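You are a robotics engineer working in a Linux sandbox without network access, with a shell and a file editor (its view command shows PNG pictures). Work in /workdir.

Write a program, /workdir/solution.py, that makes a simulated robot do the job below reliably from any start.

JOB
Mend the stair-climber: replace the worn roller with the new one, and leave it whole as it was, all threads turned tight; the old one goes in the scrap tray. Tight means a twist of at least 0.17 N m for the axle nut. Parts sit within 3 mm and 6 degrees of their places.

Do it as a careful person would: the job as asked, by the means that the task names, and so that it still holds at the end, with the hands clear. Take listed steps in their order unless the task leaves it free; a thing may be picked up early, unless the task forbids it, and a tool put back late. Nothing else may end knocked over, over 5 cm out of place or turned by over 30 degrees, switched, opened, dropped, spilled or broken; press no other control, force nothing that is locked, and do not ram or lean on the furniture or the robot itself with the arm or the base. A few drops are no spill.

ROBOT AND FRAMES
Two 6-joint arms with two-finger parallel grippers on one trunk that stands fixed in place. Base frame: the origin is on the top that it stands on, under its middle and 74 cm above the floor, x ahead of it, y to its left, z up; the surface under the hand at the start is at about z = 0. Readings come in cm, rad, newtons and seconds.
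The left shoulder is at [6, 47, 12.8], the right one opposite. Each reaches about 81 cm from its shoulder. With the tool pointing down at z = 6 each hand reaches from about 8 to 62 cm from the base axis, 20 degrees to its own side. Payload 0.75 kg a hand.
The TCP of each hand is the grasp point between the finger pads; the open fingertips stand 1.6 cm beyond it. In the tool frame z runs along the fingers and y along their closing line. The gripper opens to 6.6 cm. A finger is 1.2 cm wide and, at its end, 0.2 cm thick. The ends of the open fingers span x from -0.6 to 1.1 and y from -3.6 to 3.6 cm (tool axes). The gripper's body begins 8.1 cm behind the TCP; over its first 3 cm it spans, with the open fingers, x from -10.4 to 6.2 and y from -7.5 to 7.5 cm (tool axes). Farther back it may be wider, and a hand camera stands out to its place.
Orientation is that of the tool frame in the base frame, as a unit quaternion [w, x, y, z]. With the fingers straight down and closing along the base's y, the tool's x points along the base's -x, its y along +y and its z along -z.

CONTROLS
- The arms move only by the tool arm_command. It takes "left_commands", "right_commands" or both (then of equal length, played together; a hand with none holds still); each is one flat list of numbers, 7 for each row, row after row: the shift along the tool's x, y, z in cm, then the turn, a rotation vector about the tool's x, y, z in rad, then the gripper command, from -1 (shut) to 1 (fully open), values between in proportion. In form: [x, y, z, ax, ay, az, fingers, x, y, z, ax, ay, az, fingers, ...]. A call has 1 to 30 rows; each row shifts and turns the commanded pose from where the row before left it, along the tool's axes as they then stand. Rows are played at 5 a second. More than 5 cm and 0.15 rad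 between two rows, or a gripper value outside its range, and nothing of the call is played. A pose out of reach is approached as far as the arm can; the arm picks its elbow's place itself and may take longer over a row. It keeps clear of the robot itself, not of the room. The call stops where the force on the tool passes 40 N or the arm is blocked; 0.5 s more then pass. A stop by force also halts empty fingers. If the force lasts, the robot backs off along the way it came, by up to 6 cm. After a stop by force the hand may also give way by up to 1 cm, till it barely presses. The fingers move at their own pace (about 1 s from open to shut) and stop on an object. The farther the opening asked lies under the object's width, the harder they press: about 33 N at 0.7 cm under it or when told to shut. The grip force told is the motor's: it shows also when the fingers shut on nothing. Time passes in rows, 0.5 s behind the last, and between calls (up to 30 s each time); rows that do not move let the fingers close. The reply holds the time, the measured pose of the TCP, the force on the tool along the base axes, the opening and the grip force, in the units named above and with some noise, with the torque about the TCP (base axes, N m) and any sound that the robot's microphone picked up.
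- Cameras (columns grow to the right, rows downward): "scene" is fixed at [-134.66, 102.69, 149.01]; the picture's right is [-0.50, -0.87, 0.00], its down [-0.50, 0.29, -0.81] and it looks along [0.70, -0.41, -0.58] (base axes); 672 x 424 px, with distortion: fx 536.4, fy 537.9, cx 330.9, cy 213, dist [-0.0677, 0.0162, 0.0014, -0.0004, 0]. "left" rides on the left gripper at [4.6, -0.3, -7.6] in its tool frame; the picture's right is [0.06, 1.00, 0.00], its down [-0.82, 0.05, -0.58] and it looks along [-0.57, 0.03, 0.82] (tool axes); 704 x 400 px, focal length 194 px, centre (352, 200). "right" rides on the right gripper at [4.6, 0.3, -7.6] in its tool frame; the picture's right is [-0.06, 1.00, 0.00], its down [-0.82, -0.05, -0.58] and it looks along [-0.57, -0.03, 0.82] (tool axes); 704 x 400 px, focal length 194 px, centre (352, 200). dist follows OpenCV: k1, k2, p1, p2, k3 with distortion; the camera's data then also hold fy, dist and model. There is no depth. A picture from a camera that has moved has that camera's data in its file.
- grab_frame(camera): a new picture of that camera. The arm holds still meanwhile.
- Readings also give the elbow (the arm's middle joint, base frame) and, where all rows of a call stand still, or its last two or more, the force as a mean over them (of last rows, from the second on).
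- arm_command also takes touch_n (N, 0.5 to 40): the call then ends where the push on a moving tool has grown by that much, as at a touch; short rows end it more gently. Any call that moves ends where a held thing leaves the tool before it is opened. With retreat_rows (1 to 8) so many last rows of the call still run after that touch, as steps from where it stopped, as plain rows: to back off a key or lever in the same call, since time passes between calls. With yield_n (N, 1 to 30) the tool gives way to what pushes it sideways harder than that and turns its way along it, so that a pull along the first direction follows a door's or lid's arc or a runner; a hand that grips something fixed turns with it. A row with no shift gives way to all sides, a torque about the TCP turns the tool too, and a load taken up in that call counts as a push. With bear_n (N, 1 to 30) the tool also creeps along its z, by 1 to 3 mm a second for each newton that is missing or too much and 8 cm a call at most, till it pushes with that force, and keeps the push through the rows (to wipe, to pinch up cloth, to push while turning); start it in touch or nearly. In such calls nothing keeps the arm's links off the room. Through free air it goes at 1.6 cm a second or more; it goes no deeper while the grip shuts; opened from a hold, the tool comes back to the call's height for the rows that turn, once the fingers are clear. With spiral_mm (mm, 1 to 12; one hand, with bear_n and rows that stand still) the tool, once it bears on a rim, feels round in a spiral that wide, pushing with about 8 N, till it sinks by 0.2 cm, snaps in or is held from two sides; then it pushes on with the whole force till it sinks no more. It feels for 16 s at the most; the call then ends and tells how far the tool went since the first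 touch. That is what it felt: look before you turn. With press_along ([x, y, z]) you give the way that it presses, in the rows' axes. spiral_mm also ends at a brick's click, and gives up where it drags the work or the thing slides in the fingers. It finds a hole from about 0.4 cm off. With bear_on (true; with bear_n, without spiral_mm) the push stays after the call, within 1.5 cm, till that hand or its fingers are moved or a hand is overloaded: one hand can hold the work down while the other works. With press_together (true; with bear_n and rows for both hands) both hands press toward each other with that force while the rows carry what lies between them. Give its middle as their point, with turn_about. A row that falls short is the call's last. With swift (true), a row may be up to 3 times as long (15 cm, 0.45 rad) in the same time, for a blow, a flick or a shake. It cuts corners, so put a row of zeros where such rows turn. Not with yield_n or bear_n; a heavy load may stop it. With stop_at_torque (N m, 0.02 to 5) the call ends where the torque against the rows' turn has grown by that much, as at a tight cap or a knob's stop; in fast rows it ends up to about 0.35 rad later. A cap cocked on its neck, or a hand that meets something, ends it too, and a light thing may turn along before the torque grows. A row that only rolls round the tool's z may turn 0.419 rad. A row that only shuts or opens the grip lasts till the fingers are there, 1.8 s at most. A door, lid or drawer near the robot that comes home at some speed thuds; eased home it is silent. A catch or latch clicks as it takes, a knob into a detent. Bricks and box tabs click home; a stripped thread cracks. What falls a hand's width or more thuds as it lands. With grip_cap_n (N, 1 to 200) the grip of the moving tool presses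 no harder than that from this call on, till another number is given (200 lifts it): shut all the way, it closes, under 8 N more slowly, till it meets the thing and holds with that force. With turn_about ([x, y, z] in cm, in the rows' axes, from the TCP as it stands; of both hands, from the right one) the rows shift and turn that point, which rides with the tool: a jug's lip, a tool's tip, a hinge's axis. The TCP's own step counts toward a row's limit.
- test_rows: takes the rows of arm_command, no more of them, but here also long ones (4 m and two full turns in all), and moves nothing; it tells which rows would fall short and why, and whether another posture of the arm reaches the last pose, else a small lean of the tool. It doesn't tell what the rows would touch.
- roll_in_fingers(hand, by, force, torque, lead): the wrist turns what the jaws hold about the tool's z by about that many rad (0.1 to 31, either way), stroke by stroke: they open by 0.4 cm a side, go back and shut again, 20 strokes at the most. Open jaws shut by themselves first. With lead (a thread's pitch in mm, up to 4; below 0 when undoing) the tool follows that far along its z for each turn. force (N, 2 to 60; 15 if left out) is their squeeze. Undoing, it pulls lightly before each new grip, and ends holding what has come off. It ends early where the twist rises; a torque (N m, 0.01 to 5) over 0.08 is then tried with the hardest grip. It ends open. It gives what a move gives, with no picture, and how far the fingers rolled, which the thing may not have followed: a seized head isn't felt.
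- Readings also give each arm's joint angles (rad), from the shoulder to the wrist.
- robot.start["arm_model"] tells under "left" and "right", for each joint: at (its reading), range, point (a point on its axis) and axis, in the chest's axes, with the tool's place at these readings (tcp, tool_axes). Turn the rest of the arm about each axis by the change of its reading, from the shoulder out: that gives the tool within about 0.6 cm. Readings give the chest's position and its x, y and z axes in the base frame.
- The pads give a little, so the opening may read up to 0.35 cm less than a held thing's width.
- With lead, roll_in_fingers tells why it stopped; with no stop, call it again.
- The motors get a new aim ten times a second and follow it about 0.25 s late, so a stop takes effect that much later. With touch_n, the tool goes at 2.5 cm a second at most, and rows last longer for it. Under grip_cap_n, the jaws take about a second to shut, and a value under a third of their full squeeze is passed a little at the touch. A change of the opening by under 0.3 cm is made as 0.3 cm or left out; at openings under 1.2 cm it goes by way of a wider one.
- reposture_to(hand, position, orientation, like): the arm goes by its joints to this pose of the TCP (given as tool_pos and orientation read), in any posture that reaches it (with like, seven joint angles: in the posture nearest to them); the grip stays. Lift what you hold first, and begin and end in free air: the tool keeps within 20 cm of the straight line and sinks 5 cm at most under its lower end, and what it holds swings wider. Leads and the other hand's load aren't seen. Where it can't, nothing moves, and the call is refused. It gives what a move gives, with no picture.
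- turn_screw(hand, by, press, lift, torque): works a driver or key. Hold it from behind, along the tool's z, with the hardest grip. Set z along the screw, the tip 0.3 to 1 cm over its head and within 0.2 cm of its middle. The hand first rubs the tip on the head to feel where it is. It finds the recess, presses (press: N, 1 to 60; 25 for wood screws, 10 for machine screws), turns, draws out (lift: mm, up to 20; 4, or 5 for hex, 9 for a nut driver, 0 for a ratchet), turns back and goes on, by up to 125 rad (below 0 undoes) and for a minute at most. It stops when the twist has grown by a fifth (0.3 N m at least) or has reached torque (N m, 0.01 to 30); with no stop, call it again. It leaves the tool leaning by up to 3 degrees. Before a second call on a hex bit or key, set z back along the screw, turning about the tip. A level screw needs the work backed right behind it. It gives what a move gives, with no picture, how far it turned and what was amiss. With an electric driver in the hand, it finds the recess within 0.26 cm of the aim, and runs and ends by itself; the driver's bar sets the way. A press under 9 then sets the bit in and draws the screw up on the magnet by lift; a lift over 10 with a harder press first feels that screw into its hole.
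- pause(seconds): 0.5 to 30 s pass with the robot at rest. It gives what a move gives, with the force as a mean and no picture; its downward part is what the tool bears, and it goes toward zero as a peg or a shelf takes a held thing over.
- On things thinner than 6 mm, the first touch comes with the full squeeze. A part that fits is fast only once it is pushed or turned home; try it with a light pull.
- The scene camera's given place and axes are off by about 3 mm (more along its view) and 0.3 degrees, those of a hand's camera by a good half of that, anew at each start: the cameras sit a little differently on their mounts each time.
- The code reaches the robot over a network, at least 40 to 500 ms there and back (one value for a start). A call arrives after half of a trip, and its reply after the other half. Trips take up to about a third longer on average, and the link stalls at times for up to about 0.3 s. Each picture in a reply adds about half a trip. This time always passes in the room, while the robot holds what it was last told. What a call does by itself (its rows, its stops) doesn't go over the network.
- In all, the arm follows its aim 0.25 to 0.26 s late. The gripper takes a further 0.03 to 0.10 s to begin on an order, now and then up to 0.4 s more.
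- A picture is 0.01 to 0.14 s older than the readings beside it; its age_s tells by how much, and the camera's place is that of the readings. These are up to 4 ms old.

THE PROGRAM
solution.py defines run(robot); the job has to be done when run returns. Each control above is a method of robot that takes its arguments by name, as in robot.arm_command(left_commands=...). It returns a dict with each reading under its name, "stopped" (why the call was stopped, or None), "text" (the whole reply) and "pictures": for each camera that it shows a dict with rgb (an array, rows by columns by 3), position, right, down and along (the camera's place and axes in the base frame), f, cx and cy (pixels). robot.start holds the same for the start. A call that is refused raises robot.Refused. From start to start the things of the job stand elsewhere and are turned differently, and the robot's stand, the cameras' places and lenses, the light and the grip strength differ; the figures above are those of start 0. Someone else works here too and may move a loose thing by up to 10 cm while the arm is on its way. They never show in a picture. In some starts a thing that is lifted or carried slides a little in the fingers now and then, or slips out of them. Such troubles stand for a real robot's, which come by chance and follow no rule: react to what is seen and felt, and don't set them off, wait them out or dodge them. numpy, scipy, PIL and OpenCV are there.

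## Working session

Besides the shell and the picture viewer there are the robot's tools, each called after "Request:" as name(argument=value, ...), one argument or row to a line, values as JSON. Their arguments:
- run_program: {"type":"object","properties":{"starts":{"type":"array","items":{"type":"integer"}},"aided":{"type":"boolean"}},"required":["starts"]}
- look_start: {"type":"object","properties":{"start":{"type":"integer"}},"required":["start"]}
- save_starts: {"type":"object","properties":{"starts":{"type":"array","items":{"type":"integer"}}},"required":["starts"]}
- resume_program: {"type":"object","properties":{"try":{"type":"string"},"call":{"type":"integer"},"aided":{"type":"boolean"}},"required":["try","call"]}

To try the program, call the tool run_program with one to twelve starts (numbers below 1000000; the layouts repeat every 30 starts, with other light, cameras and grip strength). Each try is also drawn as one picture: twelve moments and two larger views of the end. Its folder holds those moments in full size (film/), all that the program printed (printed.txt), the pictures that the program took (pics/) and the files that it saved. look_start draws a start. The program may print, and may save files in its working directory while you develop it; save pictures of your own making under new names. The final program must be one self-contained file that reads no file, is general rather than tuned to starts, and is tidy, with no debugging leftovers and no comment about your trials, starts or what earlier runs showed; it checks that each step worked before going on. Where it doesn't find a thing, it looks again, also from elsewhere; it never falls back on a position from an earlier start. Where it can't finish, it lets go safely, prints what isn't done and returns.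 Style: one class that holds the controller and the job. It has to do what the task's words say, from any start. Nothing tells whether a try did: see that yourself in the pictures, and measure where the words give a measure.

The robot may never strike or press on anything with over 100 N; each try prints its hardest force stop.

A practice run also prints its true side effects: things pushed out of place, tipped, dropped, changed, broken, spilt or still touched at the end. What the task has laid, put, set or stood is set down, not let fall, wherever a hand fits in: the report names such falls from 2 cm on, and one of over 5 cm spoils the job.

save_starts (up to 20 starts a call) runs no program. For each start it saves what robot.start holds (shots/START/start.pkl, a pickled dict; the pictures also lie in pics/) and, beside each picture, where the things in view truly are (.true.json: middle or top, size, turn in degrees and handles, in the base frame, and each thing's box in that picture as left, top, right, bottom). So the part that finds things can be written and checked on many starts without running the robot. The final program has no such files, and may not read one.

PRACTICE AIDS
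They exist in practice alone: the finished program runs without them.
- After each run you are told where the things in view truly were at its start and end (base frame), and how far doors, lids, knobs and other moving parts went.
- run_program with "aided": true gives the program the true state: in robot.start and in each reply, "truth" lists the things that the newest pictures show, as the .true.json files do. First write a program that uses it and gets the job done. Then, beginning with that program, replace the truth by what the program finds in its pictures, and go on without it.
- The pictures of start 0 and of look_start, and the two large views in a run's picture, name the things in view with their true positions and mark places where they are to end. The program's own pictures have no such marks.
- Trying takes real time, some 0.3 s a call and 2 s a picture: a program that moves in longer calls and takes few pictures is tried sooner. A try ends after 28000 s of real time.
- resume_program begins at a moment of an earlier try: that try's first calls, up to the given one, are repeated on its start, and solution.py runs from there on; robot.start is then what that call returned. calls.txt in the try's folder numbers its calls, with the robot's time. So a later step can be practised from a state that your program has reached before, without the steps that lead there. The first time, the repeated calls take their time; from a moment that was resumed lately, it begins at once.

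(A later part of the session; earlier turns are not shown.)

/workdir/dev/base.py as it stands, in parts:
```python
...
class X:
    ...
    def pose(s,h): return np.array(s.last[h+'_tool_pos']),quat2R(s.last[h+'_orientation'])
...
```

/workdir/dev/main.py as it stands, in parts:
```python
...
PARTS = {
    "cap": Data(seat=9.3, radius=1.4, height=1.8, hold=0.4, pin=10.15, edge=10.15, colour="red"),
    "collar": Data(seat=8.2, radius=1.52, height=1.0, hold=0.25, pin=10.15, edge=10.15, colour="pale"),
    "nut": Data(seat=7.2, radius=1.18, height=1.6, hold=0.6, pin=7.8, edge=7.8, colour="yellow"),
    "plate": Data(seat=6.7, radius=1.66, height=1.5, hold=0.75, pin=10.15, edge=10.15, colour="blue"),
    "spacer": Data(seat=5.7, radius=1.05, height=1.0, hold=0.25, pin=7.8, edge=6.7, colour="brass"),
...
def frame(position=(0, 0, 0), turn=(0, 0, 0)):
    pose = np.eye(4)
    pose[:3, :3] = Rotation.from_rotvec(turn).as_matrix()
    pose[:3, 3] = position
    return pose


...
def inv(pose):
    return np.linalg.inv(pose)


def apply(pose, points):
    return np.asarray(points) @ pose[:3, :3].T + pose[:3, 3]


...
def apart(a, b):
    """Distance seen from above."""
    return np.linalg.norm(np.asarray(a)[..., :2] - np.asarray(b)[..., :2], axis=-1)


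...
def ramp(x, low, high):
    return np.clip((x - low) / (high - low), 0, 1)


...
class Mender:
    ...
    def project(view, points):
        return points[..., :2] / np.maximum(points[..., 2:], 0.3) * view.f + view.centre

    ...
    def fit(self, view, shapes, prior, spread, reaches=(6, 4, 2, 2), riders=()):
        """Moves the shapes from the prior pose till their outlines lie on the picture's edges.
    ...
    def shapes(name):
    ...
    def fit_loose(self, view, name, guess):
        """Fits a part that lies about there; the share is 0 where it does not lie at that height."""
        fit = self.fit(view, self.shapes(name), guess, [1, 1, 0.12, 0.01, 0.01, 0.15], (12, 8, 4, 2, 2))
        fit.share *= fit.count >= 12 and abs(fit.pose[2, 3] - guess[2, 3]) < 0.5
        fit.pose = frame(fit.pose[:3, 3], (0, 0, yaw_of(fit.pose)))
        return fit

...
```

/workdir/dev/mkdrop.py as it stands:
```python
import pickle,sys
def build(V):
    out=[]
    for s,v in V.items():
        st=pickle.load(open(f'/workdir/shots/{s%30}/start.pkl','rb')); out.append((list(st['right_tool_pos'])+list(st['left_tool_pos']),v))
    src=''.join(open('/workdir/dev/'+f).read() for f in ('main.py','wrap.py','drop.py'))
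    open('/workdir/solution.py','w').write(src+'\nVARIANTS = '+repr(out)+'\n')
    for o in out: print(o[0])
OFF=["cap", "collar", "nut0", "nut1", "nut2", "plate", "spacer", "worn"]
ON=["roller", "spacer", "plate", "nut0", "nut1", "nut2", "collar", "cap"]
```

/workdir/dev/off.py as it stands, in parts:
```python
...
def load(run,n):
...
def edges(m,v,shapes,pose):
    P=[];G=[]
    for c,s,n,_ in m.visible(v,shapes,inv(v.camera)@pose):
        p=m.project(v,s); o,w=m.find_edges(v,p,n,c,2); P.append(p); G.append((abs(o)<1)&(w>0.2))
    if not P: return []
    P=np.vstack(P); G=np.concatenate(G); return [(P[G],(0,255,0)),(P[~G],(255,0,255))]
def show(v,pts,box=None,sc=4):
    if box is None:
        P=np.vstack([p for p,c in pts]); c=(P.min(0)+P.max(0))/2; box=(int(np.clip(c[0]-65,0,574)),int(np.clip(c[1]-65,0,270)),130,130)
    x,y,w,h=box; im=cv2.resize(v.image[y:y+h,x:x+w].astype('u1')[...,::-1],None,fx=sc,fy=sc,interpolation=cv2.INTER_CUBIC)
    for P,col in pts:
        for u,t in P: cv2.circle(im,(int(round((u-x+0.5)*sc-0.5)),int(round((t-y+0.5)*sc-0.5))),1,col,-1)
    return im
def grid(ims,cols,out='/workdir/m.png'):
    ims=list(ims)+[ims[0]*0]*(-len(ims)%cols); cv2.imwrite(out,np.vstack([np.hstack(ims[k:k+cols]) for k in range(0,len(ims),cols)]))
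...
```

```bash
cd /workdir; sed -n '/take_off (plate/,$p' runs/022_start10/log.txt | cut -c1-170 | grep -v held | head -60; grep "fit_loose" runs/022_start10/raw.txt | tail -22
```

```text
[297] take_off (plate,False) -> None 
[297] STATE take_offplate real 783 clock 488.5
[307] straddle (spacer,[24.57 -5.15  5.7 ],1.07,_) -> [24.58 -5.2   5.7 ] tip [-2.47 -4.57  5.82] ax [-0.  -0.7] j6 -0.01 lag [-3  6  7 11  1 -5] F [-1.3, -2.1, 3.0] Tz 0
[308] grip (spacer,[24.58 -5.2   5.7 ]) -> None tip [-2.44 -4.58  5.8 ] ax [ 0.1 -0.7] j6 -0.01 lag [-4  6  7 13  1 -5] F [-1.0, -4.4, 4.5] Tz 0.0 w 1.97 PART [-0.5  0.3 
[311] choose_place (spacer) -> ([ 12. -12.   0.],1.40) 
[321] touch_down (1.80) -> True tip [-14.97 -11.75   0.26] ax [-0.3 -2. ] j6 -0.08 lag [ -2  21   6  21   5 -15] F [0.5, -3.2, 14.4] Tz 0.03 w 1.97
[326] take_off (spacer,False) -> None 
[326] STATE take_offspacer real 820 clock 525.6
[336] straddle (worn,[24.6 -5.2  3.7],1.09,_) -> [24.59 -5.18  3.7 ] tip [-2.33 -4.47  4.17] ax [-0.5 -0.4] j6 -0.02 lag [-1  3 15  9 -2 -5] F [0.7, 0.3, 3.4] Tz 0.0 w 6.
[337] grip (worn,[24.59 -5.18  3.7 ]) -> None tip [-2.35 -4.45  4.13] ax [-0.4 -0.5] j6 -0.02 lag [-2  3 14 11  0 -8] F [-0.5, -4.0, 2.8] Tz 0.0 w 5.4 PART [-0.2  0.1  0.
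[340] tray_poses () -> ([16.65 19.23 15.  ],[17.32 23.36  8.33],[17.54 24.74  3.83]) 
[348] touch_down (1.50) -> True tip [-9.99 26.27  2.22] ax [ 5.8 36.1] j6 -0.06 lag [  0  -6  49  21 -11  -2] F [1.7, 13.3, 9.7] Tz 0.04 w 5.38
[353] scrap () -> None 
[353] take_off (worn,False) -> None 
[353] STATE take_offworn real 864 clock 565.5
[363] straddle (roller,[ 33.48 -26.81  -0.01],0.63,_) -> [ 33.26 -26.86   0.05] tip [  6.55 -26.28   0.49] ax [-0.1 -0.2] j6 -0.07 lag [-5 15 -6 -4  5  0] F [-5.9, -3.2, 
[364] grip (roller,[ 33.26 -26.86   0.05]) -> None tip [  6.59 -26.24   0.51] ax [-0.1 -0. ] j6 -0.07 lag [-3 15 -4 -7  5  3] F [-5.9, -5.1, 1.0] Tz -0.03 w 5.42
[368] DROP ('on', 'roller') lift 4 [ 33.39 -26.97   6.18]
[368]   X put_on (roller,False) RuntimeError('forced drop')
[371] recover () -> None 
[374] on_pin (roller) -> None 
[378] locate (roller) -> None 
[389] straddle (roller,[ 32.07 -25.26  -0.05],0.69,_) -> [ 32.03 -25.11   0.08] tip [  5.36 -24.54   0.36] ax [ 0.1 -0.3] j6 -0.07 lag [  0  19  15   7 -12 -11] F [-2.1, 
[390] grip (roller,[ 32.03 -25.11   0.08]) -> None tip [  5.4  -24.5    0.35] ax [ 0.2 -0.2] j6 -0.07 lag [  0  18  16   6  -9 -10] F [-1.7, -2.1, 6.7] Tz 0.06 w 5.44
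[414] line_up (1.06) -> None tip [-2.49 -4.55  7.  ] ax [ 0.8 -1.6] j6 0.02 lag [ -1   2  25  14 -11 -11] F [0.9, 3.7, 4.5] Tz 0.04 w 5.44 PART [-0.6  0.1 30.3] [-0.2  1.
[419] sink (1.06,0) -> True tip [-2.38 -4.72  4.12] ax [ 0.  -1.7] j6 0.00 lag [ -5  26  26  16  -7 -13] F [-2.2, -1.4, 10.6] Tz -0.01 w 5.44 PART [ 0.4 -1.6  1.4] [0.6 1
[421] touch_down (0.40) -> True tip [-2.37 -4.72  4.11] ax [ 0.  -1.7] j6 0.00 lag [ -5  26  26  16  -7 -13] F [-2.1, -1.2, 11.3] Tz -0.03 w 5.44 PART [ 0.5 -1.6  1.3] [0
[426] is_seated (_,roller) -> True 
[426] put_on (roller,True) -> None 
[426] STATE put_onroller real 962 clock 657.8
[430]   X straddle (spacer,[ 12.01 -12.22   0.13],1.40,_) RuntimeError('the spacer is not where it was seen')
[430]   X put_on (spacer,False) RuntimeError('the spacer is not where it was seen')
[431] recover () -> None 
[434] on_pin (spacer) -> None 
[451] locate (spacer) -> None 
[459]   X straddle (spacer,[ 9.75 -2.68  0.01],0.17,_) RuntimeError('the spacer is not where it was seen')
[459]   X put_on (spacer,True) RuntimeError('the spacer is not where it was seen')
[460] recover () -> None 
[463] on_pin (spacer) -> None 
[470] locate (spacer) -> None 
[480]   X straddle (spacer,[ 9.77 -2.87 -0.01],0.17,_) RuntimeError('the spacer is not where it was seen')
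[480]   X put_on (spacer,True) RuntimeError('the spacer is not where it was seen')
[481] recover () -> None 
[484] on_pin (spacer) -> None 
[491] locate (spacer) -> None 
[495]   X straddle (spacer,[ 9.77 -2.83 -0.  ],0.17,_) RuntimeError('the spacer is not where it was seen')
[495]   X put_on (spacer,True) RuntimeError('the spacer is not where it was seen')
[496] recover () -> None 
[499] on_pin (spacer) -> None 
[506] locate (spacer) -> None 
[510]   X straddle (spacer,[ 9.78 -2.85 -0.01],0.17,_) RuntimeError('the spacer is not where it was seen')
[510]   X put_on (spacer,True) RuntimeError('the spacer is not where it was seen')
[511] recover () -> None 
[514] on_pin (spacer) -> None 
[521] locate (spacer) -> None 
[525]   X straddle (spacer,[ 9.78 -2.84  0.  ],0.17,_) RuntimeError('the spacer is not where it was seen')
[525]   X put_on (spacer,True) RuntimeError('the spacer is not where it was seen')
[353]    fit fit_loose 0.94 87 d [ 0.4 -0.4 -0.8] [-0.2 -0.   4.1]
[357]    fit fit_loose 0.85 185 d [-2.3 -0.9  0.4] [ 0.   0.1 -1.7]
[363]    fit fit_loose 0.72 200 d [0.  0.5 0.2] [0.  0.  0.5]
[378]    fit fit_loose 0.80 97 d [-0.5 -1.3 -0.5] [-0.  -0.  -6.8]
[381]    fit fit_loose 0.85 193 d [-0.3  1.1  0.8] [-0.1  0.1 -0.1]
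[387]    fit fit_loose 0.74 202 d [-0.1  0.3  0.5] [-0.  -0.   2.2]
[430]    fit fit_loose 0.00 0 d [-3.5  1.1 -0. ] [-0. -0.  0.]
[447]    fit fit_loose 0.45 14 d [-0.7  0.3 -0. ] [-0.   0.  -0.4]
[449]    fit fit_loose 0.42 11 d [ 1.6  0.8 -0. ] [ 0.  -0.   0.1]
[451]    fit fit_loose 0.90 37 d [-1.2  1.9  0.1] [-0.   0.  -0.1]
[454]    fit fit_loose 0.58 45 d [-2.1 -0.9 -0.1] [ 0.   0.1 -0.4]
[459]    fit fit_loose 0.45 40 d [-0.3 -0.1 -0.3] [ 0.   0.1 -0.4]
[467]    fit fit_loose 0.59 23 d [0.4 3.1 0.1] [0. 0. 0.]
[470]    fit fit_loose 0.95 37 d [-1.1 -2.4 -0.1] [-0.   0.   0.8]
[474]    fit fit_loose 0.56 43 d [-2.3  0.9 -0.4] [ 0.   0.1 -7.5]
[480]    fit fit_loose 0.47 41 d [-0.1 -0.1 -0.1] [ 0.   0.1 -1.3]
[491]    fit fit_loose 0.92 36 d [-1.1  0.4 -0. ] [-0.  0.  0.]
[495]    fit fit_loose 0.52 40 d [-2.5  0.6 -0.4] [-0.   0.1 -5.5]
[506]    fit fit_loose 0.97 38 d [-1.   0.3 -0.1] [-0.   0.   0.3]
[510]    fit fit_loose 0.55 41 d [-2.3  0.7 -0.4] [0.  0.1 4.8]
[521]    fit fit_loose 0.90 35 d [-1.   0.4  0. ] [-0.   0.  -0.2]
[525]    fit fit_loose 0.53 41 d [-2.7  0.5 -0.3] [0.  0.1 5.2]
```

```bash
cd /workdir/dev && cat > t16.py <<'E'
from off import *
ims=[]
for n in (447,449,451,454,459,467,495,521):
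    m,v,d=load('022_start10',n); p=frame((9.6,-2.8,0))
    f=m.fit_loose(v,'spacer',p); ims.append(show(v,edges(m,v,m.shapes('spacer'),f.pose) or [(m.project(v,apply(inv(v.camera),[p[:3,3]])),(0,0,255))],sc=3))
    c=m.project(v,apply(inv(v.camera),[p[:3,3]+(0.85,0,1.0)]))[0].astype(int); print(n,f.share,v.image[min(c[1],399),min(c[0],703)])
grid(ims,4)
E
python3 t16.py
```

```text
447 0.6666666666666666 [143. 131.  92.]
449 0.5769230769230769 [235. 217. 147.]
451 0.9024390243902439 [135. 106.  39.]
454 0.6363636363636364 [92. 57. 11.]
459 0.47191011235955055 [94. 54.  0.]
467 0.5897435897435898 [226. 181.  85.]
495 0.5194805194805194 [82. 52.  8.]
521 0.8974358974358975 [132.  98.  32.]
```

View /workdir/m.png

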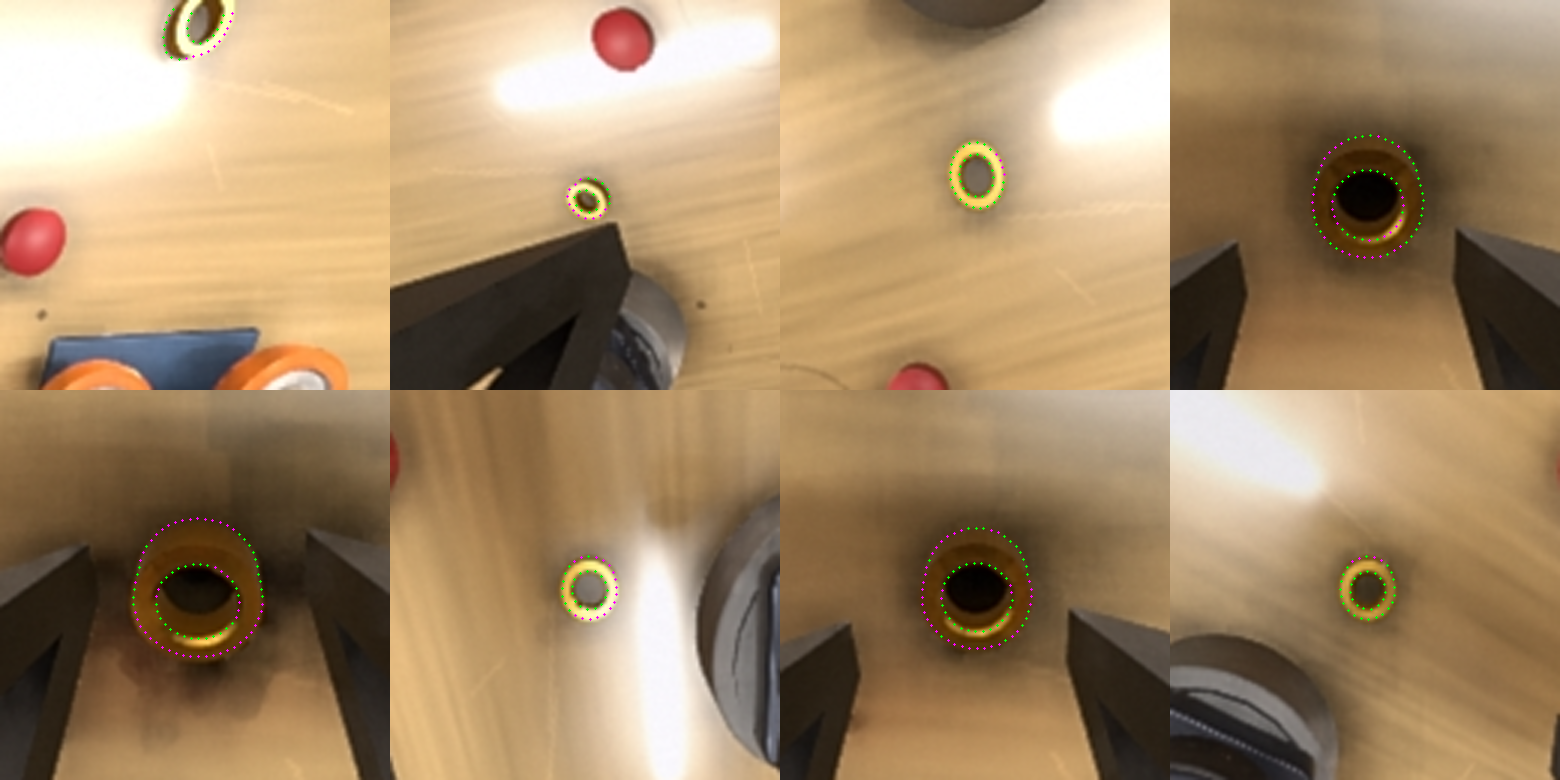

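```bash
cd /workdir/dev && cat > t17.py <<'E'
from off import *
import main,re
name=sys.argv[1]
cases=[]
for d in sorted(glob.glob('/workdir/runs/019_*')+glob.glob('/workdir/runs/02[12]_*')):
    run=d.split('/')[-1]
    for f in sorted(glob.glob(d+'/v/*.pkl')):
        D=pickle.load(open(f,'rb')); st=D['state']; n=int(f[-8:-4]); cam=D['view']['camera']
        if st['held'] is not None:
            if st['held'].name==name: cases.append((run,n,'hand'))
        elif name in st['loose'] and name not in st['mounted'] and apart(st['loose'][name][:3,3],cam[:3,3])<6.5 and cam[2,3]<15: cases.append((run,n,'loose'))
pickle.dump(cases,open(f'cases_{name}.pkl','wb')); print(len(cases))
E
python3 t17.py spacer; python3 t17.py collar; cat > t18.py <<'E'
from off import *
import main
name=sys.argv[1]; cases=pickle.load(open(f'cases_{name}.pkl','rb')); old=main.likeness
def feat(rgb):
    r,g,b=rgb[...,0],rgb[...,1],rgb[...,2]; top=np.maximum(np.maximum(r,g),b)+8; return (r-g)/top,(g-b)/top,top
R={'spacer':{'old':None,'gold':lambda w,g,t: ramp(g,0.28,0.46)*ramp(w,0.5,0.4),'sat':lambda w,g,t: ramp(w+g,0.42,0.85)*ramp(w,0.5,0.4),
  'both':lambda w,g,t: (ramp(w+g,0.45,0.6)+ramp(w+g,0.62,0.8)+ramp(g,0.3,0.45))*0.6*ramp(w,0.5,0.4),'any':lambda w,g,t:None},
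  'collar':{'old':None,'new':lambda w,g,t: ramp(abs(w+g),0.36,0.2)*ramp(t,60,110),'wide':lambda w,g,t: 1.3*ramp(abs(w+g),0.42,0.08)*ramp(t,50,100),'any':lambda w,g,t:None}}[name]
res={k:[] for k in R}
for run,n,kind in cases:
    m,v,d=load(run,n)
    for k,f in R.items():
        main.likeness=old if f is None else (lambda c,rgb,f=f: f(*feat(rgb)) if c==PARTS[name].colour else old(c,rgb))
        if kind=='hand': prior=v.camera@inv(m.mount)@m.held.pose; fit=m.fit(v,m.shapes(name),prior,[0.3,0.3,0.1,0.02,0.02,0.05])
        else: prior=m.loose[name]; fit=m.fit_loose(v,name,prior)
        res[k].append((fit.share,*(fit.pose[:3,3]-prior[:3,3])))
for kind in ('hand','loose'):
    sel=np.array([c[2]==kind for c in cases])
    for k in R:
        a=np.array(res[k])[sel]; o=np.array(res['old'])[sel]; good=o[:,0]>0.6
        print(kind,k,len(a),'low',np.sort(a[:,0])[:14],'med',np.median(a[:,0]).round(2),'dz',(a-o)[good,3].mean().round(3),'dxy max',np.hypot(*(a-o)[good,1:3].T).max().round(2))
E
python3 t18.py spacer; python3 t18.py collar
```

```text
208
215
hand old 132 low [0.25 0.58 0.61 0.63 0.64 0.64 0.64 0.64 0.65 0.65 0.66 0.67 0.67 0.67] med 0.86 dz 0.0 dxy max 0.0
hand gold 132 low [0.21 0.46 0.48 0.48 0.49 0.5  0.52 0.52 0.56 0.56 0.57 0.58 0.59 0.59] med 0.81 dz -0.003 dxy max 0.03
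hand sat 132 low [0.1  0.39 0.52 0.53 0.54 0.55 0.56 0.57 0.58 0.6  0.61 0.63 0.64 0.65] med 0.86 dz 0.003 dxy max 0.02
hand both 132 low [0.25 0.5  0.56 0.58 0.64 0.64 0.64 0.66 0.66 0.67 0.68 0.68 0.69 0.69] med 0.86 dz -0.002 dxy max 0.02
hand any 132 low [0.57 0.61 0.63 0.64 0.64 0.66 0.67 0.68 0.69 0.7  0.7  0.7  0.7  0.7 ] med 0.87 dz 0.001 dxy max 0.03
loose old 76 low [0.   0.   0.45 0.47 0.52 0.53 0.55 0.56 0.58 0.58 0.59 0.63 0.64 0.64] med 0.83 dz 0.0 dxy max 0.0
loose gold 76 low [0.   0.   0.53 0.56 0.56 0.56 0.57 0.59 0.61 0.62 0.62 0.62 0.66 0.66] med 0.86 dz -0.002 dxy max 0.19
loose sat 76 low [0.   0.   0.36 0.51 0.51 0.51 0.54 0.57 0.58 0.61 0.61 0.62 0.63 0.64] med 0.79 dz 0.001 dxy max 0.4
loose both 76 low [0.   0.   0.37 0.53 0.58 0.62 0.64 0.65 0.65 0.66 0.67 0.7  0.7  0.71] med 0.85 dz -0.003 dxy max 0.04
loose any 76 low [0.   0.   0.59 0.6  0.63 0.64 0.68 0.68 0.68 0.68 0.71 0.73 0.74 0.74] med 0.86 dz -0.002 dxy max 0.13
hand old 130 low [0.   0.   0.14 0.21 0.35 0.47 0.47 0.48 0.49 0.51 0.51 0.51 0.52 0.55] med 0.82 dz 0.0 dxy max 0.0
hand new 130 low [0.   0.03 0.14 0.16 0.44 0.45 0.47 0.48 0.5  0.51 0.53 0.54 0.56 0.56] med 0.88 dz -0.009 dxy max 0.07
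hand wide 130 low [0.   0.03 0.14 0.22 0.45 0.46 0.48 0.5  0.51 0.53 0.53 0.56 0.56 0.57] med 0.85 dz -0.004 dxy max 0.07
hand any 130 low [0.09 0.26 0.53 0.63 0.7  0.73 0.73 0.74 0.75 0.75 0.75 0.77 0.77 0.78] med 0.9 dz -0.013 dxy max 0.1
loose old 85 low [0.   0.   0.   0.   0.   0.   0.5  0.51 0.54 0.57 0.6  0.6  0.61 0.62] med 0.77 dz 0.0 dxy max 0.0
loose new 85 low [0.   0.   0.   0.   0.   0.   0.51 0.56 0.56 0.56 0.6  0.61 0.61 0.61] med 0.77 dz -0.0 dxy max 0.27
loose wide 85 low [0.   0.   0.   0.   0.   0.   0.51 0.58 0.6  0.61 0.61 0.61 0.63 0.63] med 0.79 dz -0.002 dxy max 0.05
loose any 85 low [0.   0.   0.   0.   0.   0.   0.73 0.75 0.76 0.77 0.77 0.77 0.78 0.78] med 0.87 dz -0.011 dxy max 0.27
```

```bash
cd /workdir; ls; wc -l dev/main.py
```

```text
dev
m.png
m2.png
pics
runs
shots
solution.py
start0
tr.py
tr2.py
1453 dev/main.py
```

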